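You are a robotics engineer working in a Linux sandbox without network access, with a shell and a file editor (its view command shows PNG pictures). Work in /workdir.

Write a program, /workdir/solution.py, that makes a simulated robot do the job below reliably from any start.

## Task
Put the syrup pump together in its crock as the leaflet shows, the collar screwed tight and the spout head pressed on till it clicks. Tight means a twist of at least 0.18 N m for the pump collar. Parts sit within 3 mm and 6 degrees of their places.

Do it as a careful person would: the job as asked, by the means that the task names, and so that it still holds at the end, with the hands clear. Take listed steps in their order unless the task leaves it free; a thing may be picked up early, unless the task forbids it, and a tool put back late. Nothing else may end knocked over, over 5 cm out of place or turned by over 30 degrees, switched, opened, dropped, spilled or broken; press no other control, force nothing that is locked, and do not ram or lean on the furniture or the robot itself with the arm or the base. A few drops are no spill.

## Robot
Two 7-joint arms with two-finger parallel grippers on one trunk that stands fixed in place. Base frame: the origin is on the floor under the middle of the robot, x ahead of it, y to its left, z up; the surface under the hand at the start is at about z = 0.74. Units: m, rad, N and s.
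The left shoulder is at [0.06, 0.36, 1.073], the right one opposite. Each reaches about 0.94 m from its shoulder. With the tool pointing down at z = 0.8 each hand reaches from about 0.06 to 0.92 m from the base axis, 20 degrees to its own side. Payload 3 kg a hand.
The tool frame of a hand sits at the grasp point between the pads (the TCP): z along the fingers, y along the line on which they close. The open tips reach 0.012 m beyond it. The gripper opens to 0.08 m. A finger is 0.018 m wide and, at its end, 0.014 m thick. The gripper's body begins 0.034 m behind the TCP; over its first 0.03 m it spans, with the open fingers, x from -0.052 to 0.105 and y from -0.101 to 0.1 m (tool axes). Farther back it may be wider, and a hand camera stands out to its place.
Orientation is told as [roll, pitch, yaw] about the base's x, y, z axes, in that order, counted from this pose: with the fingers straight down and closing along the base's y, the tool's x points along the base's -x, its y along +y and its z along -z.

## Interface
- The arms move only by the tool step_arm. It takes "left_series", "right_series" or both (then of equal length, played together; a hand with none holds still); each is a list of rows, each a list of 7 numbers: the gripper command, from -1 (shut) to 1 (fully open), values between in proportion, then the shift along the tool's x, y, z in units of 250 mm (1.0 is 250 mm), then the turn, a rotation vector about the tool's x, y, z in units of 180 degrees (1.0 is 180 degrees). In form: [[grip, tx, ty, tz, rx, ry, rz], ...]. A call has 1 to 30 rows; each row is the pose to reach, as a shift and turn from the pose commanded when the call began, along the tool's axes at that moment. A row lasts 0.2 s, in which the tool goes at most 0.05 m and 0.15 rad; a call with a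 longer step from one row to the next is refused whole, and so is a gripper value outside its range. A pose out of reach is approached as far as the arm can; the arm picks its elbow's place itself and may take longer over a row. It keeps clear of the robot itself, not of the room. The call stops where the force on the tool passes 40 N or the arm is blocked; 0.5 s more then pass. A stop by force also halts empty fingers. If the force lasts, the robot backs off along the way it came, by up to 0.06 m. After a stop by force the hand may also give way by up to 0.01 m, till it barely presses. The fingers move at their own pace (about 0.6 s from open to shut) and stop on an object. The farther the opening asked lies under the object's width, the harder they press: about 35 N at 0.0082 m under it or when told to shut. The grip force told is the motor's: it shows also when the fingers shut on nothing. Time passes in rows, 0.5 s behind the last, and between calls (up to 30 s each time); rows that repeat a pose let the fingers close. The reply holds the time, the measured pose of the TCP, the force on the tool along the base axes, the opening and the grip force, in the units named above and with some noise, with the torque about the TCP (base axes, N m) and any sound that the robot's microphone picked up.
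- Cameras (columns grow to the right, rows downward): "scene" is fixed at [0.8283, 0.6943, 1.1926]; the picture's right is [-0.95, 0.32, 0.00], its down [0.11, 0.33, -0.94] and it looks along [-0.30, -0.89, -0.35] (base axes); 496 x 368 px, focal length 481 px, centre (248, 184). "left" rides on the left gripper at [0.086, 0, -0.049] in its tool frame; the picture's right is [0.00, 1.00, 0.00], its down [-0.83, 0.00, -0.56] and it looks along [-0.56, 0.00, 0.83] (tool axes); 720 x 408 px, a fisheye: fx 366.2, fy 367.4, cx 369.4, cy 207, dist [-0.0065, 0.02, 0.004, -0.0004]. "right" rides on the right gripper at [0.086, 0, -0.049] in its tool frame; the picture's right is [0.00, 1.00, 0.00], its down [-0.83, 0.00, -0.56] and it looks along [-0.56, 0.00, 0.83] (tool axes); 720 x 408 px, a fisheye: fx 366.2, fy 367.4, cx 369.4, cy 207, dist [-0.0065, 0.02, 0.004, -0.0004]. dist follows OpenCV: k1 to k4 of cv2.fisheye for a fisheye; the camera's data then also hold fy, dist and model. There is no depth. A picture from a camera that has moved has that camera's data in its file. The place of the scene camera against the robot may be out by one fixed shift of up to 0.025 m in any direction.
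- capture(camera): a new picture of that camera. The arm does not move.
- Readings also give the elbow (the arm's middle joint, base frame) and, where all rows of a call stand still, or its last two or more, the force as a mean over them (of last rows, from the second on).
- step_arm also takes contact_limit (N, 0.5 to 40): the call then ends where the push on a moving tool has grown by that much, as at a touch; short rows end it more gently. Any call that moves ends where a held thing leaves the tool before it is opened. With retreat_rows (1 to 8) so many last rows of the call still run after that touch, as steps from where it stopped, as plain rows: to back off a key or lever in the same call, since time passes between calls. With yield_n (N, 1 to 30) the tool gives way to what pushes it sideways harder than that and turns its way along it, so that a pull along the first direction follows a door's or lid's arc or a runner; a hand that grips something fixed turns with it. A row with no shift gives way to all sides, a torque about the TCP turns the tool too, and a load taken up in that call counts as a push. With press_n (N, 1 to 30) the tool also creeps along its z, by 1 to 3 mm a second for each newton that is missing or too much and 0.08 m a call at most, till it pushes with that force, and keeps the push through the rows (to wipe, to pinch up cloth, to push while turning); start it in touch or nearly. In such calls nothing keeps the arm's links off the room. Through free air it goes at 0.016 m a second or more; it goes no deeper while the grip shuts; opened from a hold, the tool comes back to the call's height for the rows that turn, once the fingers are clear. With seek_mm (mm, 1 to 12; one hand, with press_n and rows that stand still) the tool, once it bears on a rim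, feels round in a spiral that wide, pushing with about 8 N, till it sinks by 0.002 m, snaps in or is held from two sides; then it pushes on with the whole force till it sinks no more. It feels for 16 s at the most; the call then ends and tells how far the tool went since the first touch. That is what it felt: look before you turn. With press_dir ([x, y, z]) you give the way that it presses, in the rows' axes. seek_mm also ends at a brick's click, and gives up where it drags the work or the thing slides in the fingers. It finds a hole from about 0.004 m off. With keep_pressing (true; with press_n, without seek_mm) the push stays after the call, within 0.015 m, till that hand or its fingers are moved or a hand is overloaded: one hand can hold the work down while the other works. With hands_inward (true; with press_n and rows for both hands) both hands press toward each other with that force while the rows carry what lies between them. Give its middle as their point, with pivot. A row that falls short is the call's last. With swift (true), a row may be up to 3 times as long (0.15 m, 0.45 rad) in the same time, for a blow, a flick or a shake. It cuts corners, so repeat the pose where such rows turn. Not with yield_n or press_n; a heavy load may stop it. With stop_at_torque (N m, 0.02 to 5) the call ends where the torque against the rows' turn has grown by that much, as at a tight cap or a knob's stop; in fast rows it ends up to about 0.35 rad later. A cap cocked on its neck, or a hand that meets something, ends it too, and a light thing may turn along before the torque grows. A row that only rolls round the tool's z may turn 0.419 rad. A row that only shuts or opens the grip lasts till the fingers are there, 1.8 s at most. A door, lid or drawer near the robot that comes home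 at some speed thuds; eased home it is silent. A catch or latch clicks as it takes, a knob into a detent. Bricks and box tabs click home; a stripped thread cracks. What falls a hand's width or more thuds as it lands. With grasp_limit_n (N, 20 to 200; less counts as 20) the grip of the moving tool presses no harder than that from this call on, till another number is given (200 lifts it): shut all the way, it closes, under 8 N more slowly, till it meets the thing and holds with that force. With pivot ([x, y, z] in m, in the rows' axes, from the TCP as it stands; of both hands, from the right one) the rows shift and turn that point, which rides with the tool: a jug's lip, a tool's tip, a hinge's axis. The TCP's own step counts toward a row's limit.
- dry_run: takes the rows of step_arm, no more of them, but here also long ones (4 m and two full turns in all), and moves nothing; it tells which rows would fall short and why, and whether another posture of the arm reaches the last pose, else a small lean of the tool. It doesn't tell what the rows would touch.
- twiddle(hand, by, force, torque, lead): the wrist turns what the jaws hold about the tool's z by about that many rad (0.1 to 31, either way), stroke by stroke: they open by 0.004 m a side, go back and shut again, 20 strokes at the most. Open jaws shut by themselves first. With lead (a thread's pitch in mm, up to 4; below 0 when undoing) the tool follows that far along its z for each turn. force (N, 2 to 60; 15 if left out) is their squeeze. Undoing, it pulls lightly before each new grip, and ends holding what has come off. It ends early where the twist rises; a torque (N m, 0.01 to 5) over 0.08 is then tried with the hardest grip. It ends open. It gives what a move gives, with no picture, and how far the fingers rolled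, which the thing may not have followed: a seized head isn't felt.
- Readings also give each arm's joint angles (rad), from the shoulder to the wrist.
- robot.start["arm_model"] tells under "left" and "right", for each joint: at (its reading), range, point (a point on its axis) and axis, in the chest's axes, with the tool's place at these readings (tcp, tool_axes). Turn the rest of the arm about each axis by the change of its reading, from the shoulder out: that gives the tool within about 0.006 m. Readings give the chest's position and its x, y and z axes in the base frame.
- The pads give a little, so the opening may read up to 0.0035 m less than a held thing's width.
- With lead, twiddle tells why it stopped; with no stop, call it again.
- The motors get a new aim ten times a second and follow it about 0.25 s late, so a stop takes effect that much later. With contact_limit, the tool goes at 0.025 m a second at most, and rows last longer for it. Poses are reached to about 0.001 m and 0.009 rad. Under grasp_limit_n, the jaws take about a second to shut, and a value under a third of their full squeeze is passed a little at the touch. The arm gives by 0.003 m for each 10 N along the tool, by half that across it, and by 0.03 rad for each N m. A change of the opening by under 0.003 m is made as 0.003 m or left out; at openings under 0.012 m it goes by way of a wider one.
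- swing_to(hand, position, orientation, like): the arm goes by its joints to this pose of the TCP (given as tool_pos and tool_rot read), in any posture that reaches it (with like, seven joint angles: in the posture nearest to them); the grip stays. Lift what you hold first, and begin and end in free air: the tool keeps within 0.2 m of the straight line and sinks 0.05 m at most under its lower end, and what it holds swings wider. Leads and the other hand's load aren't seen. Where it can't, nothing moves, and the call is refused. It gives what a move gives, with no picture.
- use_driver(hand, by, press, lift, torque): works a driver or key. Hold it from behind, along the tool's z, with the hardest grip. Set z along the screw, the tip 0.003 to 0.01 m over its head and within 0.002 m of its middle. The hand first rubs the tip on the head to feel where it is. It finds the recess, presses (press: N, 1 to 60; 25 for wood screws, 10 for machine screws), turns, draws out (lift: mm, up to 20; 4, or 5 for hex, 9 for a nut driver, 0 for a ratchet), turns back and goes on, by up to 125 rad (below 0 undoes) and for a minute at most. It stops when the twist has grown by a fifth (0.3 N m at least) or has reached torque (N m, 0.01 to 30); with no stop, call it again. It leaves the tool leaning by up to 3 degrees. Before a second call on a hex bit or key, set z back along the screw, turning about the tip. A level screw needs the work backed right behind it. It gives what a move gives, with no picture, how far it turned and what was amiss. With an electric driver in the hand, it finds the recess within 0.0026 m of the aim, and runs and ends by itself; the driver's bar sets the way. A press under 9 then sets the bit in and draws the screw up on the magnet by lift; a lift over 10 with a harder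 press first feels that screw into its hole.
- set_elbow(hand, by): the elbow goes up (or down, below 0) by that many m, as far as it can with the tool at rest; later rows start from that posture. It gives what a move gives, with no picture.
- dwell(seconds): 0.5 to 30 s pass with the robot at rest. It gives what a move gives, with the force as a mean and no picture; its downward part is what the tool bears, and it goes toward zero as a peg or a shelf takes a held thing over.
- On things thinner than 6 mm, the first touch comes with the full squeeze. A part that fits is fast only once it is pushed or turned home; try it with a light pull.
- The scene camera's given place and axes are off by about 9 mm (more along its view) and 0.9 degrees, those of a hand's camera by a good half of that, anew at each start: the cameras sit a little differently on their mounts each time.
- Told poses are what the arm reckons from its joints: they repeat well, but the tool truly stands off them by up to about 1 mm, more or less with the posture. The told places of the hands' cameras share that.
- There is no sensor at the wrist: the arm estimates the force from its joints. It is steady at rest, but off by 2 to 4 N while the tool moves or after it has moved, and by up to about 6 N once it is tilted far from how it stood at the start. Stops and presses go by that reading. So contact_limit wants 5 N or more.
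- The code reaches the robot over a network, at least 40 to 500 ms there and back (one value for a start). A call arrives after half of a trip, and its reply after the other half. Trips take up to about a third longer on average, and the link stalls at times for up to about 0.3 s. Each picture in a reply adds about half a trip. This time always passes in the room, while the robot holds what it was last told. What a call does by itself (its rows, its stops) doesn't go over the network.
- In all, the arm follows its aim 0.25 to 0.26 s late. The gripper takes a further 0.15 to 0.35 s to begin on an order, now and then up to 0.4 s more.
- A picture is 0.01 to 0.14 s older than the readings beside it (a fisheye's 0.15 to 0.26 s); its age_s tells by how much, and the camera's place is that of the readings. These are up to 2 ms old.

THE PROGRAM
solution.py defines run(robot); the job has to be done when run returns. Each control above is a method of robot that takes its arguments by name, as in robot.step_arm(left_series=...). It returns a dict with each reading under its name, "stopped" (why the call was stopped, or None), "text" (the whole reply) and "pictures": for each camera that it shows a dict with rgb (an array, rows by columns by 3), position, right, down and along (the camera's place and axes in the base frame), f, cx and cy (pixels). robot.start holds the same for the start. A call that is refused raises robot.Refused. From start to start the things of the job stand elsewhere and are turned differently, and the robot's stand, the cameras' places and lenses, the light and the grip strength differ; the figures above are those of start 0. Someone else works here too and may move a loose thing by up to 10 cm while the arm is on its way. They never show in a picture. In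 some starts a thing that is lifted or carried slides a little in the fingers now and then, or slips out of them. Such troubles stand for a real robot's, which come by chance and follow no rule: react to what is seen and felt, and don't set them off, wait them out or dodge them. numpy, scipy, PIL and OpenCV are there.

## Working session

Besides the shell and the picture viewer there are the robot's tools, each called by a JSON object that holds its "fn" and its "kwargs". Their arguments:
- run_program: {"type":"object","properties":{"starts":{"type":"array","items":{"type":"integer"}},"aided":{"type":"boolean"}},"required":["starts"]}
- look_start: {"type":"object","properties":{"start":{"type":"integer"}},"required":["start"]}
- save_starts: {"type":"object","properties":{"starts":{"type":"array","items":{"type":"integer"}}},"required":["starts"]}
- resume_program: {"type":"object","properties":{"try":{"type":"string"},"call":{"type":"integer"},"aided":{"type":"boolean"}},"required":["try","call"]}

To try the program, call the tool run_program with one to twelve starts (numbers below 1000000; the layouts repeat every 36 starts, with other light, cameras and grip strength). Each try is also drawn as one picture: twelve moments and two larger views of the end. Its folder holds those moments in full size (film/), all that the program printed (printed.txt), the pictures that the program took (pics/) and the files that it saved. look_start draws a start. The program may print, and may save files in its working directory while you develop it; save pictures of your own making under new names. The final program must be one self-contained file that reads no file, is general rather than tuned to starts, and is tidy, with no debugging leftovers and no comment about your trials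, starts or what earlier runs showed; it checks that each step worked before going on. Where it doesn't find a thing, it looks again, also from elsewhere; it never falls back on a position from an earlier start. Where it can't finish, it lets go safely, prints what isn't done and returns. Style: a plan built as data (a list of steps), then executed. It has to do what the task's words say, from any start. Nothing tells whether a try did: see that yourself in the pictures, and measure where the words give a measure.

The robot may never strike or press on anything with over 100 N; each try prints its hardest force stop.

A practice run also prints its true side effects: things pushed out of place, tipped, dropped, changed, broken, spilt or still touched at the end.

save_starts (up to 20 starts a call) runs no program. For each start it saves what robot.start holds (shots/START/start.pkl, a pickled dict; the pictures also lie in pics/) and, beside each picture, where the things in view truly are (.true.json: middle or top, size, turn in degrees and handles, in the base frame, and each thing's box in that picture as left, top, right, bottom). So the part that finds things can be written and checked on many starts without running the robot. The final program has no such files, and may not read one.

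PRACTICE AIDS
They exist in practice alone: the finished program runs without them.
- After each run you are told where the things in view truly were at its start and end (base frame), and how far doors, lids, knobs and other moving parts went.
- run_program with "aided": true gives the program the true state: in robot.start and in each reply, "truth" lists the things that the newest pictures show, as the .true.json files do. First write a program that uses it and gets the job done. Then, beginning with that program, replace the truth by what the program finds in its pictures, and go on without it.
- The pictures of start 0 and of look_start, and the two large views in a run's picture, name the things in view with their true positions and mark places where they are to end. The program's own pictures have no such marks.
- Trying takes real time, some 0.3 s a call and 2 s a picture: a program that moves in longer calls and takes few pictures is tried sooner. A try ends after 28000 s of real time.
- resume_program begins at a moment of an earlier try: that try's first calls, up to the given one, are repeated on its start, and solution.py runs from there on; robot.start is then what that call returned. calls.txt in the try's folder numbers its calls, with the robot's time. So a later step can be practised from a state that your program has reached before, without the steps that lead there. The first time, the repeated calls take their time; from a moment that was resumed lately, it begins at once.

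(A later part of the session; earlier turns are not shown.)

```bash
cd /workdir; cat src/65_grasp.py src/70_scene.py
```

```text
# ---------------------------------------------------------------- choosing a grasp

SPINS = np.array([frame_of(turn=angle * UP) for angle in np.arange(48) * np.pi / 24])
EITHER_WAY = np.array([0, np.pi])
HOVER = 0.09


@dataclass
class Ways:
    """The ways to move a part: from any of its starts, with any of the grips, to any of the ends."""
    step: Step
    starts: np.ndarray  # frames of the part that all look alike
    grips: np.ndarray  # tool frames in the part's frame
    ends: np.ndarray
    costs: object = 0.0  # of the grips


def leans(step):
    return np.array([-0.2, -0.1, 0.0]) if step.kind is SEAL else np.arange(-9, 12) * 0.1


def grips(step, spins=(0.0,)):
    """Tool frames in the part's frame, for each spin about its axis and each lean about the jaws' line."""
    return np.array([hand_frame((step.tips + 0.012 * np.cos(lean) + 0.009 * abs(np.sin(lean))) * UP, spin, lean)
                     for spin in spins for lean in leans(step)])


def alike(step, body):
    return body.frame[None] if step.kind is SPOUT else body.frame @ SPINS


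def ways_upright(step, body, ends):
    """The ways to stand a part up that stands or lies on its side."""
    if body.tilt > TOPPLED:
        level = body.frame @ grips(step, bearing(body.frame[2]) + EITHER_WAY)
        level, lifts = level[level[:, 2, 2] < -0.4], np.arange(0, 0.011, 0.002)
        held = np.vstack([inv(body.frame) @ raised(level, lift) for lift in lifts])
        return Ways(step, body.frame[None], held, ends, np.repeat(150 * lifts, len(level)))
    if step.kind is SPOUT:  # its tube shows best when it points to the camera
        spins = np.add.outer(EITHER_WAY, np.linspace(-0.65, 0.65, 11)).ravel()
        costs = np.repeat(np.sin(spins) ** 2 + 0.3 * (np.cos(spins) > 0), len(leans(step)))
        return Ways(step, body.frame[None], grips(step, spins), ends, costs)
    return Ways(step, body.frame @ SPINS, grips(step), ends)


def ways_from_above(step, body, points, directions, ends, costs):
    """The ways to move a part without tipping it; the jaws close on one of the points, across its level direction."""
    frames = np.vstack([frame_of(point) @ grips(step, bearing(direction) + EITHER_WAY) for point, direction in zip(points, directions)])
    return Ways(step, body.frame[None], inv(body.frame) @ frames, ends, np.repeat(costs + np.zeros(len(points)), len(frames) // len(points)))


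def at_spot(spot, body, gap=0.001):
    return frame_of((*spot[:2], gap)) @ SPINS @ grounded(body).frame


def ways_for_seal(step, seal, seat, spot):
    outward = circle(16) @ (seal.frame @ frame_of(turn=bearing(seal.frame[2]) * UP))[:3, :3].T
    walls = seal.middle + 0.0183 * outward - 0.00285 * UP
    low = seal.middle[2] < TABLE_Z + 0.01
    costs = 1500 * (walls[:, 2].max() - walls[:, 2]) + 5 * low
    ways = [ways_from_above(BY_WALL, seal, walls, np.cross(seal.frame[:3, 2], outward), at_spot(spot, seal), costs)]
    if low and seal.tilt < TOPPLED:
        ways.append(replace(ways_upright(ACROSS, seal, at_spot(spot, seal.at(np.eye(4)))), costs=3.0))
    if low and seal.tilt < 0.02:
        ways.append(ways_upright(step, seal, raised(seat, step.short) @ SPINS))
    return ways


def ways_to_fit(step, body, seat, spot):
    """The ways to bring a part that stands or lies on its side to its seat, or to stand it up at the spot first."""
    step = LYING.get(step.kind, step) if body.tilt > TOPPLED else step
    if step.finish == "lay aside":
        return ways_upright(step, body, at_spot(spot, body.at(np.eye(4)), gap=step.short))
    return ways_upright(step, body, alike(step, body.at(raised(seat, step.short))))


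def ways_to_lay(step, body, end, cost):
    """The ways to lay a fallen part on its side, in this frame."""
    aside = replace(step, finish="lay aside")
    if body.tilt > UPSIDE_DOWN:
        held = frame_of(0.012 * UP, (np.pi, 0, 0)) @ grips(replace(step, tips=0.0), EITHER_WAY - bearing(end[2]))
        return Ways(aside, alike(step, body), held, raised(end, 0.001)[None], cost)
    aside = replace(aside, tips=max(-0.007, TABLE_Z + 0.0015 - body.middle[2]), widths=(0.008, step.widths[1]),
                    gape=0.05 if step.kind is BARREL else step.gape)
    along = body.frame[:3, 0 if step.kind is SPOUT else 2]
    offsets = np.array([-0.022, 0, 0.022] if step.kind is BARREL else [0])
    return ways_from_above(aside, body, body.middle + np.outer(offsets, along), [along] * len(offsets), end[None], cost + 30 * abs(offsets))


class Approaches:
    """A table of tool frames that an arm might come down to, and how awkward each is."""

    def __init__(self, arm, step, frames, obstacles):
        self.frames, self.opening = frames, step.gape
        flat, shape = frames.reshape(-1, 4, 4), frames.shape[:2]
        angles, slack = arm.chain.solve(flat)
        slack = np.minimum(slack, arm.chain.solve(raised(flat, HOVER), angles)[1] + 0.05)
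        lean = np.arccos(np.clip(-flat[:, 2, 2], -1, 1))
        strain = 2 * ramp(slack, 0.5, 0.15) ** 2 + 0.5 * norm(flat[:, :2, 3] - arm.shoulder[:2], axis=1) + 0.2 * np.abs(angles[:, 4])
        strain += (lean + lean ** 2) * {SEAL: 6.0, COLLAR: 1.2, SPOUT: 1.2}.get(step.kind, 0.4)
        possible = (slack > 0.15) & (headroom(flat, hand_boxes(step.gape)) > 0.0005) & arm.clear_of_other(flat[:, :3, 3])
        self.strain = np.where(possible, strain, np.inf).reshape(shape)
        self.angles, self.forearms = angles.reshape(*shape, 7), arm.chain.forearm(angles).reshape(*shape, -1, 3)
        self.obstacles = [points[norm(points[:, :2] - flat[0, :2, 3], axis=1) < 0.4] for points in obstacles]

    def crowding(self, index):
        return crowding(self.frames[index], self.forearms[index], self.opening, *self.obstacles)


def cheapest(costs, extra):
    """The index with the least sum of its cost and extra(index), which is slow to work out; and that sum."""
    best, least = None, np.inf
    for index in zip(*np.unravel_index(np.argsort(costs, axis=None), costs.shape)):
        if costs[index] >= least:
            break
        total = costs[index] + extra(index)
        if total < least:
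            best, least = index, total
    return best, least


def ways_to_tip_up(seal, arms, obstacles):
    """The ways to stroke the seal's rim with slanting fingertips, each at the cost of then gripping the wall across from there."""
    starts = seal.frame @ SPINS[::2]
    walls = starts[:, None] @ frame_of((0.008, 0, 0.008)) @ grips(BY_WALL, np.pi / 2 + EITHER_WAY)
    tables = [Approaches(arm, BY_WALL, walls, obstacles) for arm in arms]
    costs = [[min(cheapest(table.strain[side], lambda grip: table.crowding((side, *grip)))[1] for table in tables)]
             for side in range(len(starts))]
    stroke_ends = [hand_frame((-0.0272, 0, TIP_UP.tips), yaw, lean) @ frame_of(-0.012 * UP) for yaw, lean in ((0, -0.44), (np.pi, 0.44))]
    return Ways(TIP_UP, starts, np.array(stroke_ends), starts, np.minimum(costs, 2 * HITTING))


@dataclass
class Grasp:
    cost: float
    crowding: float  # of the hand where it takes the part
    step: Step
    arm: Arm
    start: np.ndarray  # the part's frame before and after the move
    end: np.ndarray
    held: np.ndarray  # the part's frame in the tool frame
    taking_posture: np.ndarray
    putting_posture: np.ndarray


def best_grasp(arm, ways, obstacles, failed):
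    """The arm's least awkward way to move the part, unlike the tool frames that failed; None if it has none."""
    step = ways.step
    surface = Body(step.kind.solids, np.eye(4)).surface()
    clear = np.array([hand_gaps(grip, step.gape, surface).min() > 0.002 for grip in ways.grips], bool) | (step is TIP_UP)
    take, put = (Approaches(arm, step, frames[:, None] @ ways.grips, obstacles) for frames in (ways.starts, ways.ends))
    costs = take.strain + np.where(clear, ways.costs, np.inf)
    for frame in failed:
        costs = costs + 4 * ramp(norm((take.frames - frame) * [1, 1, 1, 20], axis=(2, 3)), 0.8, 0.2)

    @lru_cache(None)
    def best_put(grip):
        return cheapest(put.strain[:, grip], lambda end: put.crowding((*end, grip)))

    least = put.strain.min(0)
    taking, cost = cheapest(costs + least, lambda index: take.crowding(index) + best_put(index[1])[1] - least[index[1]])
    if taking is None:
        return None
    (start, grip), (end,) = taking, best_put(taking[1])[0]
    return Grasp(cost, take.crowding(taking), step, arm, ways.starts[start], ways.ends[end], inv(ways.grips[grip]),
                 take.angles[taking], put.angles[end, grip])
# ---------------------------------------------------------------- keeping track of the table

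# Where the hands look from: x, y and pitch. A sweep counts from the crock, with y toward the arm's own side.
FIRST_LOOKS = [(0.56, 0.2, 0.5), (0.56, -0.2, 0.5), (0.4, -0.4, 0.4), (0.4, 0.4, 0.4), (0.4, 0.05, 0.2), (0.7, 0.05, 0.3)]
SWEEP = [(-0.22, 0.22, 0.4), (-0.06, 0.22, 0.45), (0.1, 0.22, 0.1), (0.1, 0.04, 0.1), (-0.06, 0.04, 0.45), (-0.22, 0.04, 0.4)]
WIDE_SWEEP = [(-0.3, 0.12, 0.55), (-0.3, 0.4, 0.5), (-0.1, 0.45, 0.3), (0.15, 0.4, 0.1), (0.25, 0.15, 0.0), (0.0, 0.12, 0.3)]


class Scene:
    """Looks through the hands' cameras, and keeps what they have shown."""

    def __init__(self, link):
        self.link = link
        self.arms = Arm(link, "left"), Arm(link, "right")
        self.crock = Body(CROCK.solids, np.eye(4))  # with the parts fitted so far; its x axis points to the label
        self.fitted = {CROCK: np.eye(4)}  # their frames in the crock's, by kind
        self.loose = {}  # the parts that wait, by kind
        self.stands = {}
        self.clutter = self.on_table = np.zeros((0, 3))

    def others(self, kind):
        return [body for other, body in {CROCK: self.crock, **self.loose}.items() if other is not kind]

    def solid_points(self, kind=None):
        bodies = self.others(kind) + [body for stand, body in self.stands.items() if stand is not kind]
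        return np.vstack([body.surface() for body in bodies])

    def obstacles(self, kind=None):
        """The solid points and the clutter that a hand has to avoid when it fetches this kind."""
        return columns(self.solid_points(kind)), columns(self.clutter)

    def supposing(self, kind, body):
        """The scene as it would be with the crock or a stand in another place."""
        scene = copy(self)
        scene.crock, scene.stands = (body, self.stands) if kind is CROCK else (self.crock, {**self.stands, kind: body})
        return scene

    def seat(self, step):
        return self.crock.frame @ frame_of((*self.fitted[step.guide][:2, 3], step.seat))

    def join(self, kind, body):
        """Adds a fitted part to the crock. Its top shows best, so it is taken to reach straight down from there."""
        self.fitted[kind] = frame_of(carry(inv(self.crock.frame), body.top) - norm(body.top - body.foot) * UP)
        self.crock = self.crock.joined(body.at(self.crock.frame @ self.fitted[kind]))

    def take_off(self, kind):
        """Undoes the last join."""
        del self.fitted[kind]
        self.crock = Body(self.crock.solids[:-len(kind.solids)], self.crock.frame)

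    def free_spots(self, kind):
        """A few points on the table, amid the things, with room for the hand and not far from this part; the best first."""
        points = np.vstack(self.obstacles(kind))
        spots = Patch(self.crock.foot, 0.3, 0.01).points.reshape(-1, 3)
        spots = spots[Delaunay(self.on_table[:, :2]).find_simplex(spots[:, :2]) >= 0]
        room = [cKDTree(points[points[:, 2] > TABLE_Z + height, :2]).query(spots[:, :2])[0] - wanted
                for height, wanted in ((0, 0.075), (0.035, 0.125))]
        way = norm(spots - self.loose[kind].foot, axis=1) + norm(spots - self.crock.foot, axis=1) + 10 * ramp(spots[:, 0], 0.65, 1.65)
        ratings, best = np.minimum(room, 0).sum(0) - 0.05 * way, []
        while len(best) < 4 and (not best or ratings.max() > -0.06):
            best.append(spots[ratings.argmax()])
            ratings[norm(spots - best[-1], axis=1) < 0.06] = -np.inf
        return best

    def choose(self, options, obstacles, failed=()):
        """The least awkward grasp of either arm, among a list of ways."""
        grasps = [best_grasp(arm, ways, obstacles, failed) for ways in options for arm in self.arms]
        return min(filter(None, grasps), key=lambda grasp: grasp.cost, default=None)

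    def grasp_for(self, step, failed):
        """The next move for the step's part. If it has fallen, that may be to lay it where it is easier to stand it up."""
        kind, part, seat = step.kind, self.loose[step.kind], self.seat(step)
        obstacles, spots = self.obstacles(kind), self.free_spots(kind)
        if kind is SEAL:
            options = [ways_to_tip_up(part, self.arms, obstacles)] if on_post(part) else ways_for_seal(step, part, seat, spots[0])
            return self.choose(options, obstacles, failed)
        if part.tilt > UPSIDE_DOWN:
            options, poses = [], [fallen(kind, fall) for fall in kind.falls if fall[1] < 180]
        else:
            options, poses = [ways_to_fit(step, part, seat, spots[0])], [part] if part.tilt > TOPPLED else []
        for pose, spot in product(poses, spots):
            then = self.choose([replace(ways_to_fit(step, pose, seat, spot), starts=at_spot(spot, pose))], obstacles)
            if then:
                options.append(ways_to_lay(step, part, then.start, then.cost + 1.5))
        return self.choose(options, obstacles, failed)

    def ways_to_make_room(self, kind):
        """The short slides of the crock or the block that end in the clear, each with the scene that it would leave."""
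        body = {CROCK: self.crock, **self.stands}[kind]
        step = SLIDE_BLOCK if kind is BLOCK else replace(SLIDE_BY_COLLAR if COLLAR in self.fitted else SLIDE_BY_NECK,
                                                         kind=replace(CROCK, solids=body.solids))
        directions = [body.frame[:3, 0]] if kind is BLOCK else circle(12)[:6]
        around = cKDTree(np.vstack(self.obstacles(kind))[:, :2])
        for shift in SLIDE * circle(8):
            end = body.at(frame_of(shift) @ body.frame)
            if around.query(end.surface()[:, :2])[0].min() > 0.008:
                yield ways_from_above(step, body, [body.foot] * len(directions), directions, end.frame[None], 0.0), self.supposing(kind, end)

    def nearest_arm(self, point):
        return min(self.arms, key=lambda arm: norm(arm.shoulder - point))

    def swing(self, arm, frame, like=EASY_POSTURE):
        for other in self.arms:
            if other is not arm:
                other.park()
        arm.swing(frame, like)

    def carry_over(self, arm, load, goal, like):
        """Carries a load, given as points in the tool frame, to over the goal, as low as the things on the way allow."""
        obstacles = self.obstacles()
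        things = cKDTree(np.vstack(obstacles))
        lowest = max(goal[2, 3], arm.frame[2, 3])
        for z in np.arange(lowest, max(lowest, TRAVEL_Z) + 0.03, 0.03):
            start, end = (raised(frame, z - frame[2, 3]) for frame in (arm.frame, goal))
            start, end = arm.nearest_in_reach(start, arm.read("joint angles"))[0], arm.nearest_in_reach(end, like)[0]
            frames, forearms = arm.arc(start, end, like)
            if (things.query(np.vstack([carry(frame, load) for frame in (start, *frames)]))[0].min() > 0.012
                    and all(crowding(*row, 0.08, *obstacles, margin=0.015) < 1 for row in zip(frames[:-1], forearms))):
                break
        note("carry", z, goal[2, 3], len(frames))
        arm.follow(np.vstack([line(arm.frame, start, 0.035), frames]))

    def look(self, arm):
        self.link.call("dwell", seconds=0.5)
        return View(self.link.call("capture", camera=arm.side)["pictures"][arm.side], arm)

    def look_from(self, arm, frame):
        """A view from this tool frame, or from as near to it as there is reach and room."""
        frame, angles = arm.nearest_in_reach(frame)
        forearm, obstacles = arm.chain.forearm(angles[None])[0], self.obstacles()
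        while frame[2, 3] < TRAVEL_Z and crowding(frame, forearm, 0.08, *obstacles, margin=0.005) > 1:
            frame, forearm = raised(frame, 0.01), forearm + 0.01 * UP
        frame = arm.nearest_in_reach(frame)[0]
        self.swing(arm, frame)
        stopped = frame[2, 3] < TRAVEL_Z - 0.005 and arm.move(frame)
        arm.check(stopped != FELL_SHORT and stopped)
        return self.look(arm)

    def look_round(self, point, turns):
        arm = self.nearest_arm(point)
        return [self.look_from(arm, hand_frame(point, arm.facing(point) + turn)) for turn in turns]

    def look_into_crock(self):
        arm = self.nearest_arm(self.crock.foot)
        tipped = [hand_frame(np.zeros(3), arm.facing(self.crock.foot) + turn, 0.35) for turn in (0, 1, -1, 2, -2)]
        frames = np.array([frame_of(self.crock.foot + 0.31 * UP - carry(frame, LENS)) @ frame for frame in tipped])
        return self.look_from(arm, frames[np.minimum(arm.chain.solve(frames)[1], 0.36).argmax()])

    def sweep(self, arm, places=SWEEP):
        x, y, _ = self.crock.foot
        return [self.look_from(arm, hand_frame((max(x + ahead, 0.3), y + aside * arm.outward, TRAVEL_Z - 0.02), pitch=pitch))
                for ahead, aside, pitch in places]

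    def find_crock(self):
        views = []
        for x, y, pitch in FIRST_LOOKS:
            views.append(self.look_from(self.arms[y < 0], hand_frame((x, y, TRAVEL_Z), pitch=pitch)))
            for rating, body in search(views, CROCK, Patch((0.6, 0), 0.55, 0.004))[:1] if len(views) > 1 else []:
                note("first look", rating, body.foot)
                if rating > 0.3:
                    self.crock = self.crock.at(frame_of(body.foot - self.crock.foot) @ self.crock.frame)
                    return
        raise Lost("the crock is not to be seen")

    def track_crock(self, views, within, others=()):
        crock = settle(views, CROCK, self.crock, within, others)
        match = outline_match(views, crock, others)
        note("crock", match, (crock.foot - self.crock.foot) * 1e3, truth=(CROCK, crock))
        if match < 0.3:
            raise Trouble("the crock is not where it was")
        self.crock = crock

    def read_label(self):
        """Looks at the crock from its label's side, and measures where the label faces."""
        front = self.crock.frame[:3, 0]
        spot = self.crock.foot + 0.13 * front + 0.32 * UP
        arm = min(self.arms, key=lambda arm: (not arm.clear_of_other(spot), abs(wrap(bearing(-front) - arm.facing(spot)))))
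        views = [self.look_from(arm, hand_frame(spot, bearing(-front)))]
        self.track_crock(views, 0.008)
        angle, clear = label_bearing(views, self.crock)
        self.crock = self.crock.at(frame_of(self.crock.foot, angle * UP))
        note("label", np.degrees(angle), clear, truth=(CROCK, self.crock))
        if clear < 0.3:
            raise Trouble("the crock's label is not to be seen")

    def calibrate(self, arm):
        """Works out how the arm's camera sits, from views of the crock all round; returns the views."""
        views, (x, y, _) = self.sweep(arm), self.crock.foot
        for z, turn in ((1.07, -1.9), (1.07, 0), (1.07, 1.9), (0.93, 1.9), (0.93, 0), (0.93, -1.9)):
            views.append(self.look_from(arm, hand_frame((x, y, z), arm.facing(self.crock.foot) + turn)))

        def arrange(numbers):
            arm.mount = frame_of(numbers[2:5], numbers[5:])
            return self.crock.moved((*numbers[:2], 0))

        crock, share = fit_edges(views, arrange, np.repeat([0.0033, 0.0013, 0.0027], (2, 3, 3)), (24, 16, 10, 6, 4, 2, 2))
        note("calibrated", arm.side, share, crock.foot)
        if share < 0.45:
            raise Trouble(f"the {arm.side} camera's views of the crock don't agree")
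        self.crock = crock
        return views

    def survey(self, kinds, views):
        """Finds the crock, those of these kinds that stand upright, and whatever else is on the table."""
        self.track_crock(best_views(views, self.crock, ()), 0.012)
        self.crock = self.crock.at(frame_of(self.crock.foot, label_bearing(views, self.crock)[0] * UP))
        self.loose = {}
        for kind in kinds:
            for rating, body in search(views, kind, Patch(self.crock.foot, 0.46, 0.002), (self.crock,))[:1]:
                note("found", kind.name, rating, body.foot, truth=(kind, body))
                if rating > 0.3:
                    self.loose[kind] = body
        bodies = self.others(None)
        self.on_table = np.vstack([self.on_table, *(body.surface() for body in bodies)])
        points = standing_points([view.without(bodies) for view in views], Patch(self.crock.foot, 0.48, 0.0025))
        for stand, body in stands_among(points, self.crock.foot, self.loose.get(SEAL)).items():
            if stand not in self.stands or norm(body.foot - self.stands[stand].foot) > 0.025:  # the first survey is the most exact
                self.stands[stand] = body
        self.clutter = np.vstack([self.clutter[self.clutter[:, 2] > TABLE_Z + 0.12], clutter_among(points, self.solid_points())])

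    def examine(self, kind, point):
        """Looks for a part from close by, however it may lie, and notes it if it is near this point."""
        self.loose.pop(kind, None)
        views, others = self.look_round(np.append(point[:2], max(TABLE_Z + 0.15, point[2] + 0.1)), (2.2, 0.75, -0.75, -2.2)), self.others(kind)
        bodies = [body for _, body in search(views, kind, Patch(point, 0.08, 0.002), others, or_fallen=True)[:4]]
        if kind is SEAL:
            bodies = [fit_seal(views, body, others) for body in bodies[:2]]
        rating, body = max(((likeness(views, kind, body, others), body) for body in bodies), key=lambda entry: entry[0], default=(0, None))
        note("examined", kind.name, rating, *([body.middle, np.degrees(body.tilt)] if body else []), truth=(kind, None))
        if rating > 0.42:
            self.loose[kind] = body
            self.clutter = self.clutter[cKDTree(body.surface()[:, :2]).query(self.clutter[:, :2])[0] > 0.012]
        return kind in self.loose

    def track_down(self, kind, views):
        """Searches the views for a part that may have fallen, and examines the likeliest places."""
        self.loose.pop(kind, None)
        places = []
        for rating, body in search(views, kind, Patch(self.crock.foot, 0.48, 0.002), self.others(kind), or_fallen=True):
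            fresh = all(norm(body.middle - place) > 0.05 for place in places)
            if rating > 0.12 and fresh and len(places) < 4 and norm(body.middle - self.crock.foot) < 0.48:
                places.append(body.middle)
                note("candidate", kind.name, rating, body.middle, np.degrees(body.tilt), truth=(kind, None))
        return any(self.examine(kind, place) for place in places)

    def lies_below(self, arm, kind):
        """Whether a part of this kind stands on the table under the hand."""
        found = search([self.look(arm)], replace(kind, stands=(0.0,)), Patch(arm.frame[:3, 3], 0.07, 0.002), self.others(kind))
        note("below", [round(r, 2) for r, _ in found], truth=(kind, found[0][1] if found else None))
        return any(rating > 0.2 for rating, _ in found)

    def confirm(self, arm, kind):
        """Looks at a waiting part from the hand that is over it, and returns its frame."""
        views, others = [self.look(arm)], self.others(kind)
        body = settle(views, kind, self.loose[kind], 0.005, others)
        match = outline_match(views, body, others)
        note("confirm", kind.name, match, body.foot, truth=(kind, body))
        if match < 0.28:
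            raise Trouble(f"the {kind.name} is not where it was")
        self.loose[kind] = body
        return body.frame

    def on_seat(self, step):
        """Looks the part's seat over, and returns the part as it sits there, or None."""
        kind, part = step.kind, Body(step.kind.solids, self.seat(step))
        if step.finish == "drop in":
            view = self.look_into_crock()
            self.track_crock([view], 0.008)
            barrel = Body(BARREL.solids, self.crock.frame @ self.fitted[BARREL])
            part = part.at(self.seat(step))
            note("inside", kind.name, blue_patches(view, barrel), outline_match([view], part, (barrel,)), truth=(kind, part))
            return part if (blue_patches(view, barrel) > 1.15 if kind is BALL else outline_match([view], part, (barrel,)) > 0.18) else None
        views = self.look_round(part.top + 0.055 * UP, (0.8, -0.8))
        self.track_crock(views, 0.008, (part,))
        part = part.at(raised(self.seat(step), 0.005))
        part = turned_to_colour(views, part) if kind is SPOUT else part
        part = tipped_to_colour(views, part) if kind is SEAL else slide_to_edges(views, part, [UP], 0.008, (self.crock,))
        part = fit_pose(views, kind, part, (self.crock,), free=True)
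        rating = likeness(views, kind, part, (self.crock,))
        if kind is BARREL:  # the bare neck has much the same outline as its flange
            rating *= colour_share(views, colourless, part.top + 0.0185 * circle(40)) > 0.6
        note("on seat", kind.name, rating, (part.top - part.at(self.seat(step)).top) * 1e3, np.degrees(difference(self.seat(step), part.frame)[1]), truth=(kind, part))
        return part if rating > 0.3 else None
```

```bash
cd /workdir; cat src/80_job.py; cat dev/hook.py
```

```text
# ---------------------------------------------------------------- the job

PATIENCE = 16  # how many mishaps it takes to give up; a search in vain counts as four
NUDGES = np.vstack([np.zeros(3), circle(6)[[0, 2, 4, 1, 3, 5]]])
TIGHT_TORQUE = 0.4  # well over the 0.18 N m asked for, as the arm feels a twist only roughly


def seen_in_hand(view, body):
    """The held body where the view shows it: it may have slid or tipped between the fingers."""
    def fitted(guess):
        held = inv(view.hand) @ guess.frame
        spread = np.array([0.0002, 0.0001, 0.0001, 0.002, 0.003])
        return fit_edges([view], lambda n: body.at(view.hand @ frame_of(n[:3], (*n[3:], 0)) @ held), spread, (5, 3, 2, 2))

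    near, near_share = fitted(body)
    far, far_share = fitted(slide_to_edges([view], body.moved(-0.012 * UP), [UP], 0.013))
    note("in hand", near_share, (near.foot - body.foot) * 1e3, np.degrees(difference(body.frame, near.frame)[1]), far_share, (far.foot - body.foot) * 1e3)
    return far if far_share > max(0.35, near_share + 0.1) else near


def sits_right(step, seat, part, above=0.0):
    """Whether the part is in its place, or on its axis and up to so far above it."""
    shift = part.top - part.at(seat).top
    return norm(shift - np.clip(shift[2], 0, above) * UP) < 0.0027 and part.tilt < 0.09


class Job:
    def __init__(self, robot):
        self.link = Link(robot)
        self.scene = Scene(self.link)
        self.mishaps = Trouble, robot.Refused
        self.to_do = list(PLAN)
        self.calibrated = False
        self.carried = None  # the grasp on a part that may still be put back
        self.failed = []  # the tool frames in which the present part couldn't be taken
        self.may_slide = [CROCK, BLOCK]

    def hover(self, grasp):
        """Brings the open hand over the place where it is to grip, and returns that place."""
        taking = grasp.start @ inv(grasp.held)
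        self.scene.swing(grasp.arm, taking, grasp.taking_posture)
        grasp.arm.jaws(grasp.step.gape)
        grasp.arm.go(raised(taking, HOVER))
        return taking

    def slide(self, kind, grasp):
        """Grips a heavy thing, lifts it just clear of the table, and shifts it to the grasp's end."""
        arm, taking, end = grasp.arm, self.hover(grasp), grasp.end @ inv(grasp.held)
        arm.reach(taking)
        arm.jaws(0, 4, grasp_limit_n=grasp.step.squeeze)
        self.check_hold(grasp)
        self.may_slide.remove(kind)
        for goal in (taking, end):
            arm.go(raised(goal, 0.011), step=0.002)
            note("slide", arm.read("wrist_force"), truth=(kind, None))
        arm.move(end, step=0.002)
        arm.let_go(grasp.step.gape)

    def make_room(self, step, cost):
        """Slides the crock or the block aside if that makes the step's grasp cost less than this. Returns whether it did."""
        scene, options = self.scene, []
        for kind in self.may_slide:
            for ways, after in scene.ways_to_make_room(kind) if kind is CROCK or kind in scene.stands else []:
                grasp = after.grasp_for(step, self.failed)
                slide = grasp and grasp.cost < cost and scene.choose([ways], scene.obstacles(kind))
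                note("room", kind.name, ways.ends[0][:3, 3] - ways.starts[0][:3, 3], grasp and grasp.cost, slide and slide.cost)
                if slide and slide.crowding < GRAZING:
                    options.append((grasp.cost + 0.3 * slide.cost, kind, slide, after))
        if options:
            _, kind, slide, after = min(options, key=lambda option: option[0])
            self.slide(kind, slide)
            scene.crock, scene.stands, self.failed = after.crock, after.stands, []
        return bool(options)

    def approach(self, grasp):
        """Brings the hand close over the part, looking on the way where it is now. Returns the place to grip it."""
        scene, kind, arm = self.scene, grasp.step.kind, grasp.arm
        scene.loose[kind] = scene.loose[kind].at(grasp.start)
        self.failed.append(self.hover(grasp))
        arm.reach(raised(scene.confirm(arm, kind) @ inv(grasp.held), 0.035))
        taking = scene.confirm(arm, kind) @ inv(grasp.held)
        arm.creep(raised(taking, 0.035))
        return taking

    def tip_up(self, grasp):
        """Presses on the seal's rim where it overhangs the post's shoulder and draws it outward, which raises its far side."""
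        arm, end = grasp.arm, self.approach(grasp)
        start = end @ frame_of((0.0077 * np.sign(end[2, 0]), 0, 0))
        arm.reach(raised(start, 0.006))
        arm.follow(np.vstack([line(arm.frame, start, 0.0015), [start], line(start, end, 0.0015)]))
        note("stroke", arm.read("wrist_force"), (arm.frame - end)[:3, 3] * 1e3, truth=(SEAL, None))
        arm.go(raised(end, 0.04), step=0.003)

    def take(self, grasp):
        scene, step, arm = self.scene, grasp.step, grasp.arm
        kind = step.kind
        arm.reach(self.approach(grasp))
        part = scene.loose.pop(kind)
        arm.jaws(0, 4, grasp_limit_n=step.squeeze)
        self.check_hold(grasp)
        if step.finish != "lay aside" and kind is not SEAL:
            was = part
            part = settle([scene.look(arm)], kind, part, 0.002)
            note("gripped", kind.name, (part.foot - was.foot) @ arm.frame[:3, :3] * 1e3, truth=(kind, part))
        grasp.start, grasp.held = part.frame, inv(arm.frame) @ part.frame
        self.carried = grasp
        self.failed.pop()

    def check_hold(self, grasp):
        grasp.arm.hold(3)
        note("holds", grasp.step.kind.name, grasp.arm.opening, truth=(grasp.step.kind, None))
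        if not grasp.step.widths[0] <= grasp.arm.opening <= grasp.step.widths[1]:
            raise Trouble(f"the fingers don't hold the {grasp.step.kind.name}")

    def wipe_off(self, arm):
        """Lets go of the seal's wall at the table and wipes it flat there, till it is seen not to cling to a finger."""
        down = raised(arm.frame, 0.0025 - headroom(arm.frame, hand_boxes(0)))
        for _ in range(3):
            arm.feel(down, 0.001, 8)
            arm.jaws(BY_WALL.gape, 3)
            for goal in [arm.frame @ frame_of((0, aside, 0)) for aside in (0.015, -0.015, 0)]:
                arm.move(goal, step=0.004, contact_limit=8)
            arm.go(raised(arm.frame, 0.05), step=0.005)
            if self.scene.lies_below(arm, SEAL):
                break

    def release(self, grasp):
        self.carried = None
        if grasp.step.kind is SEAL and grasp.arm.opening < BY_WALL.widths[1]:
            self.wipe_off(grasp.arm)
        else:
            grasp.arm.let_go(grasp.step.gape)

    def carry(self, grasp, goal, posture):
        """Carries the held part to over this frame of it."""
        load = Body(grasp.step.kind.solids, grasp.held).surface()
        grasp.arm.go(raised(grasp.arm.frame, 0.02), step=0.003)
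        self.scene.carry_over(grasp.arm, load, goal @ inv(grasp.held), posture)

    def put_down(self, grasp, goal, posture):
        """Sets the held part down in this frame of it, and lets go."""
        arm, down = grasp.arm, goal @ inv(grasp.held)
        if norm(arm.frame[:3, 3] - down[:3, 3]) > 0.025:
            self.carry(grasp, raised(goal, 0.06), posture)
            arm.go(raised(down, 0.04))
        arm.feel(down, 0.001)
        self.release(grasp)

    def aim(self, step, grasp, within):
        """Looks at the crock and the held part, and returns the tool frame that brings the part to its seat."""
        view = self.scene.look(grasp.arm)
        part = Body(step.kind.solids, view.hand @ grasp.held)
        if step.kind is not SEAL:  # which is squashed out of shape
            part = seen_in_hand(view, part)
            grasp.held = inv(view.hand) @ part.frame
        note("held", step.kind.name, truth=(step.kind, part))
        if len(self.scene.crock.outline(view, (part,))[0]) > 60:
            self.scene.track_crock([view], within, (part,))
        return frame_of(self.scene.seat(step)[:3, 3] - grasp.end[:3, 3]) @ grasp.end @ inv(grasp.held)

    def lower(self, step, grasp):
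        """Brings the held part over its seat and lowers it in, feeling for the way where it catches."""
        scene, arm, how = self.scene, grasp.arm, grasp.step
        entry = scene.crock.surface()[:, 2].max() - scene.seat(step)[2, 3]
        self.carry(grasp, raised(grasp.end, entry + 0.025 - how.short), grasp.putting_posture)
        self.check_hold(grasp)
        home = self.aim(step, grasp, 0.008)
        beyond = 0 if how.finish == "drop in" else 0.004
        for reach in (0.0013, 0.0026):
            arm.go(raised(home, entry + 0.02))
            home = self.aim(step, grasp, 0.004)
            for nudge in reach * NUDGES:
                goal = frame_of(nudge) @ home
                arm.creep(raised(goal, min(arm.frame[2, 3] - home[2, 3], entry) + 0.004))
                left = arm.feel(raised(goal, how.short - beyond), beyond + 0.0015, how.push) - beyond
                note("lowered", step.kind.name, left * 1e3, (arm.frame - home)[:2, 3] * 1e3, truth=(step.kind, None))
                self.check_hold(grasp)
                if left < how.play:
                    self.carried = None
                    return
        raise Trouble(f"the {step.kind.name} doesn't go in")

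    def click_on(self, arm):
        for force in (10, 20, 25, 30, 30):
            reply = arm.press(force, 10)
            note("press", force, arm.frame[:3, 3], reply.get("heard"))
            if reply.get("heard"):
                return
        raise Trouble("the spout head doesn't click")

    def place(self, step):
        """Brings the part from the table to its seat, by way of a free spot if it has to be set up first."""
        scene, kind = self.scene, step.kind
        if kind is SPOUT:
            scene.read_label()
        for _ in range(6):
            if kind not in scene.loose:
                raise Lost(f"the {kind.name} is not to be seen")
            grasp = scene.grasp_for(step, self.failed)
            if grasp and grasp.crowding > GRAZING and self.make_room(step, grasp.cost - 1):
                raise Trouble(f"room had to be made at the {kind.name}")
            if not grasp or grasp.crowding > HITTING:
                raise Trouble(f"the {kind.name} is out of reach")
            note("grasp", kind.name, grasp.step.finish, grasp.arm.side, grasp.cost, grasp.crowding, *[np.degrees(np.arccos(min(1, -(f @ inv(grasp.held))[2, 2]))) for f in (grasp.start, grasp.end)])
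            if grasp.step is TIP_UP:
                self.tip_up(grasp)
            elif grasp.step.finish == "lay aside":
                self.take(grasp)
                self.put_down(grasp, grasp.end, grasp.putting_posture)
            else:
                self.take(grasp)
                self.lower(step, grasp)
                if step.finish == "click on":
                    self.click_on(grasp.arm)
                self.release(grasp)
                return
            scene.examine(kind, grasp.end[:3, 3])
        raise Trouble(f"the {kind.name} can't be got ready")

    def reach_over(self, step, tips, width):
        """Brings an upright hand over the seated part. Returns its arm and the frame with the fingertips at this height on the part."""
        scene = self.scene
        arm = scene.nearest_arm(scene.crock.foot)

        def frame():
            return hand_frame(scene.seat(step)[:3, 3] + (tips + 0.012) * UP, arm.facing(scene.crock.foot))

        view = scene.look_from(arm, raised(frame(), 0.035))
        scene.track_crock([view], 0.008, (Body(step.kind.solids, scene.seat(step)),))
        arm.jaws(width)
        arm.creep(raised(frame(), 0.02))
        return arm, frame()

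    def centre(self, step):
        """Closes the jaws to the seal's width just over the neck's rim, from two sides in turn, which nudges it into its recess."""
        arm, rim = self.reach_over(step, 0.004, step.gape)
        for turn in (-np.pi / 4, np.pi / 4):
            around = rim @ frame_of(turn=turn * UP)
            arm.go(raised(around, 0.015))
            if arm.feel(around) < 0.003:
                arm.creep(around)
                arm.jaws(0.04, 3)
                arm.jaws(step.gape, 3)
            arm.go(raised(around, 0.02))

    def push_home(self, step):
        arm, flange = self.reach_over(step, 0.112, 0.03)
        arm.feel(raised(flange, -0.004))
        arm.press(15)
        note("pushed", (arm.frame - flange)[2, 3] * 1e3, truth=(step.kind, None))
        arm.go(raised(flange, 0.04))

    def is_tight(self, arm):
        """Twists what is between the jaws slowly, while pressing the crock onto the table so that it doesn't turn along."""
        arm.jaws(0, 4, grasp_limit_n=200)
        for rows in (30, 20):
            arm.press(28)
            stroke = [(np.zeros(3), 0.02 * (row + 1) * UP) for row in range(rows)]
            stopped = arm.play(stroke, press_n=28, stop_at_torque=TIGHT_TORQUE)["stopped"]
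            note("tight", stopped, arm.read("moment"), truth=(COLLAR, None))
            if "torque" not in (stopped or ""):
                return False
        return True

    def screw_tight(self, step, part):
        above = part.foot[2] - self.scene.seat(step)[2, 3]
        arm, grip = self.reach_over(step, above + step.tips, step.gape)
        arm.reach(grip)
        for _ in range(18):
            arm.creep(grip)
            reply = self.link.call("twiddle", hand=arm.side, by=3.0, force=30, torque=0.08, lead=3)
            note("twiddle", reply["fingers rolled"], reply["stopped"], arm.frame[:3, 3], truth=(COLLAR, None))
            sunk = 0.003 * reply["fingers rolled"] / (2 * np.pi)
            grip, above = raised(grip, -np.clip(above, 0, sunk)), above - sunk
            if reply["stopped"]:
                if self.is_tight(arm):
                    arm.let_go(step.gape)
                    return
                arm.move(raised(arm.frame, 0.001))
                arm.jaws(step.gape, 3)
        raise Trouble("the collar doesn't get tight")

    def turn_by_cap(self, step, angle):
        """Turns the spout head on its stem, holding it above its tube."""
        arm, grip = self.reach_over(step, 0.0245, step.gape)
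        start, end = (grip @ frame_of(turn=half * UP) for half in (angle / 2, -angle / 2))
        arm.go(raised(start, 0.02))
        arm.reach(start)
        arm.jaws(0, 4, grasp_limit_n=step.squeeze)
        arm.move(end, stop_at_torque=TIGHT_TORQUE)
        arm.let_go(step.gape)

    def fit(self, step, part):
        """Does a step of the plan; part is given if it is on its seat already."""
        scene = self.scene
        if not part:
            self.place(step)
        if step.finish == "centre":
            self.centre(step)
        if step.finish == "push home":
            self.push_home(step)
        if step.finish == "screw tight":
            part = part or scene.on_seat(step)
            if not part or not sits_right(step, scene.seat(step), part, step.short + 0.001):
                raise Trouble("the collar doesn't sit on the neck")
            self.screw_tight(step, part)
        part = scene.on_seat(step)
        if not part or not sits_right(step, scene.seat(step), part):
            raise Trouble(f"the {step.kind.name} is not in its place")
        off_label = difference(part.frame, scene.seat(step))[1][2]
        if step.kind is SPOUT and abs(off_label) > 0.07:
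            self.turn_by_cap(step, off_label)
            raise Trouble("the spout head had to be turned to the label")
        if step.finish != "drop in":
            scene.join(step.kind, part)

    def free_hands(self):
        """Sets down what a hand still holds, and takes the hands away."""
        grasp, self.carried = self.carried, None
        try:
            if grasp:
                grasp.arm.hold(3)
            if grasp and grasp.arm.opening > 0.002:
                aside = grasp.step.finish == "lay aside"
                self.put_down(grasp, *((grasp.end, grasp.putting_posture) if aside else (grasp.start, grasp.taking_posture)))
        except self.mishaps as mishap:
            print(f"Setting down failed: {mishap}.")
        for arm in sorted(self.scene.arms, key=lambda arm: (arm.frame[2, 3] > TRAVEL_Z - 0.03, -abs(arm.frame[1, 3]))):
            if arm.frame[2, 3] < TRAVEL_Z - 0.03:
                arm.let_go(arm.opening + (0.016 if arm.grip == -1 else 0))
            arm.park()

    def first_look(self):
        scene = self.scene
        scene.find_crock()
        scene.survey([step.kind for step in PLAN], [view for arm in scene.arms[::-1] for view in scene.calibrate(arm)])
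        self.calibrated = True

    def locate(self, step, views):
        """Returns the step's part if it is on its seat; if it is found elsewhere, it waits as loose."""
        scene = self.scene
        part = scene.on_seat(step)
        if part and sits_right(step, scene.seat(step), part, step.short + 0.001 if step.finish in ("push home", "screw tight") else 0):
            scene.loose.pop(step.kind, None)
            return part
        if part:
            scene.loose[step.kind] = part
        elif not scene.track_down(step.kind, views):
            scene.track_down(step.kind, [view for arm in scene.arms for view in scene.sweep(arm, WIDE_SWEEP)])
        return None

    def look_again(self):
        """Finds everything anew after a mishap, which may have undone the step before. Returns the next part if it is on its seat."""
        scene, step, done = self.scene, self.to_do[0], PLAN[:-len(self.to_do)]
        scene.find_crock()
        views = [view for arm in scene.arms[::-1] for view in scene.sweep(arm)]
        scene.survey([step.kind for step in self.to_do], views)
        part = self.locate(step, views)
        if done and done[-1].finish != "drop in" and step.kind in scene.loose and scene.loose[step.kind].foot[2] < TABLE_Z + 0.03:
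            scene.take_off(done[-1].kind)
            before = self.locate(done[-1], views)
            if before:
                scene.join(done[-1].kind, before)
            else:
                self.to_do.insert(0, done[-1])
        return part

    def work(self):
        patience = PATIENCE
        while self.to_do and patience > 0:
            try:
                self.free_hands()
                part = self.look_again() if self.calibrated else self.first_look()
                while self.to_do:
                    self.fit(self.to_do[0], part)
                    self.to_do, self.failed, part = self.to_do[1:], [], None
            except self.mishaps as mishap:
                note("TROUBLE", mishap, truth=(self.to_do[0].kind, None))
                print(f"Mishap at the {self.to_do[0].kind.name}: {str(mishap).split(';')[0]}.")
                patience -= 4 if isinstance(mishap, Lost) else 1
        self.free_hands()


def run(robot):
    job = Job(robot)
    try:
        job.work()
    except job.mishaps as mishap:
        print(f"Stopped: {mishap}.")
    if job.to_do:
        print(f"Not done: {', '.join(step.kind.name for step in job.to_do)}.")
    else:
        print("The pump is put together, the collar is tight and the spout head has clicked.")
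# ---- dev hook
import pickle as _pk, time as _time
np.set_printoptions(precision=4, suppress=True, linewidth=200)
_KN = {'block': 'drying block', 'crock': 'syrup crock', 'neck seal': 'neck seal', 'barrel': 'pump barrel', 'ball': 'valve ball', 'spring': 'pump spring', 'plunger': 'pump plunger', 'portion ring': 'portion ring', 'collar': 'pump collar', 'spout head': 'spout head'}
_G = dict(link=None, n=0, T={}, views=[], notes=[], job=None, quiet=[])
def _fmt(x):
    if isinstance(x, (float, np.floating)): return f'{x:.4g}'
    if isinstance(x, np.ndarray): return str(np.round(x, 4 if np.abs(x).max() < 1.5 and x.size == 3 and abs(x[2]) > 0.7 and abs(x[0]) > 0.2 else 1).tolist())
    return str(x)
def note(*a, truth=None):
    L = _G['link']; s = f"[{_G['n']}|{L.readings['clock']:.0f}|v{len(_G['views'])-1}] " + ' '.join(map(_fmt, a))
    if truth and _KN[truth[0].name] in _G['T']:
        t = _G['T'][_KN[truth[0].name]]; s += f" || T {t['centre']} tilt {t['tilt']} yaw {t['yaw']} z {t['foot_top_z']}"
        if truth[1] is not None:
            b = truth[1]; h = t['size'][2] / 2; c = carry(b.frame, np.array([0.028 if truth[0] is SPOUT else 0, 0, h])); s += f" err {np.round((c - t['centre']) * 1e3, 1).tolist()}"
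            if truth[0] in (SPOUT, CROCK): s += f" dyaw {np.degrees(wrap(bearing(b.frame[:3, 0]) - np.radians(t['yaw'] - 90))):.1f}"
    _G['notes'].append(s); open('log.txt', 'a').write(s + '\n')
_call = Link.call
def _logged(self, control, **kw):
    _G['link'] = self; _G['n'] += 1; r = _call(self, control, **kw)
    for t in r.get('truth') or []:
        o = _G['T'].get(t['name']); _G['T'][t['name']] = t
        if o and norm(np.subtract(o['centre'], t['centre'])) > 0.004 and max(o['foot_top_z'][0], t['foot_top_z'][0]) < 0.757: note('MOVED', t['name'], o['centre'], t['centre'], t['tilt'])
    hs = [h for h in ('left', 'right') if h + '_series' in kw or kw.get('hand') == h]
    if r.get('stopped') or r.get('heard'): note('  stop', control, str(r.get('stopped'))[:110], r.get('heard'), *[np.array(r[h + k], float) for h in hs for k in ('_tool_pos', '_wrist_force')], *[r[h + '_opening'] for h in hs])
    J = _G["job"]; t = _G["T"].get(_KN[J.to_do[0].kind.name] if J and J.to_do else "neck seal")
    if hs: open('trace.txt', 'a').write(f"[{_G['n']}|{r['clock']:.1f}] {control} {len(kw.get(hs[0] + '_series', ''))} " + ' '.join(f'{k}={v}' for k, v in kw.items() if k in ('contact_limit', 'press_n', 'grasp_limit_n', 'stop_at_torque', 'seek_mm')) + f" {hs[0][0]} " + ' '.join(str(r[hs[0] + k]) for k in ('_tool_pos', '_tool_rot', '_wrist_force', '_opening', '_gripper_force')) + f" Mz {r[hs[0] + '_moment'][2]} {str(r.get('stopped') or '')[:60]} {r.get('heard') or ''}" + (f" T {t['centre']} {t['tilt']} {t['yaw']}" if t else '') + '\n')
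    if control == 'capture':
        h = kw['camera']; L = self.readings; p = dict(r['pictures'][h]); p['rgb'] = cv2.imencode('.png', p['rgb'])[1]
        _G['views'].append(dict(pic=p, hand=h, pose=np.r_[L[h + '_tool_pos'], L[h + '_tool_rot']], w=L[h + '_opening'], q=L[h + '_joint angles'], T={k: v for k, v in _G['T'].items()}, n=_G['n']))
    return r
Link.call = _logged
_init = Job.__init__
def _newinit(self, robot): _init(self, robot); _G['job'] = self
Job.__init__ = _newinit
_fit = Job.fit
_KINDS = {k.name: k for k in (CROCK, BLOCK, REST, *(s.kind for s in PLAN))}
def _dump(self, again):
    S = self.scene
    _pk.dump(dict(crock=S.crock.frame, fitted={k.name: f for k, f in S.fitted.items()}, loose={k.name: b.frame for k, b in S.loose.items()}, stands={k.name: b.frame for k, b in S.stands.items()}, may_slide=[k.name for k in self.may_slide], clutter=S.clutter, on_table=S.on_table, mounts=[a.mount for a in S.arms],
                  grips=[a.grip for a in S.arms], left=len(self.to_do), again=again, failed=self.failed, model=self.link.readings['arm_model'], T=_G['T']), open(f"state_{_G['n']}.pkl", 'wb'))
    note('STEP', self.to_do[0].kind.name, again)
def _newfit(self, step, part):
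    if not part: _dump(self, False)
    return _fit(self, step, part)
Job.fit = _newfit
_again = Job.look_again
def _newagain(self):
    if _G.pop('skip', False): return None
    _dump(self, True); _G['fails'] = _G.get('fails', 0) + 1
    if _G['fails'] > _G.get('most', 7): raise RuntimeError('too many')
    return _again(self)
Job.look_again = _newagain
def _resume(robot, path, steps=None):
    J, again = _restore(robot, path); J.calibrated = True; _G['skip'] = not again
    if steps: del PLAN[len(PLAN) - len(J.to_do) + steps:]; J.to_do = J.to_do[:steps]
    try: J.work(); print('left:', [s.kind.name for s in J.to_do])
    finally: _pk.dump(dict(views=_G['views'], mounts={a.side: a.mount for a in J.scene.arms}, notes=_G['notes']), open('views.pkl', 'wb'))
def _restore(robot, path):
    D = _pk.load(open(path, 'rb')); robot.start['arm_model'] = D['model']; J = Job(robot); S = J.scene; _G['link'] = J.link; _G['T'] = D['T']
    S.crock = S.crock.at(D['crock'])
    for n, f in D['fitted'].items():
        if n != 'crock': S.join(_KINDS[n], Body(_KINDS[n].solids, D['crock'] @ f))
    S.loose = {_KINDS[n]: Body(_KINDS[n].solids, f) for n, f in D['loose'].items()}; S.clutter, S.on_table = D['clutter'], D['on_table']; S.stands = {_KINDS[n]: Body(_KINDS[n].solids, f) for n, f in D['stands'].items()}; J.may_slide = [_KINDS[n] for n in D['may_slide']]
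    for a, m, g in zip(S.arms, D['mounts'], D['grips']): a.mount, a.grip = m, g
    J.to_do = J.to_do[-D['left']:]; J.failed = D['failed']
    return J, D['again']
_run = run
def run(robot):
    t0 = _time.process_time()
    try: _run(robot)
    except RuntimeError as e: print(e)
    finally:
        J = _G['job']
        _pk.dump(dict(views=_G['views'], mounts={a.side: a.mount for a in J.scene.arms}, notes=_G['notes']), open('views.pkl', 'wb'))
        print('cpu', round(_time.process_time() - t0), 'calls', _G['n'], 'views', len(_G['views']))
```

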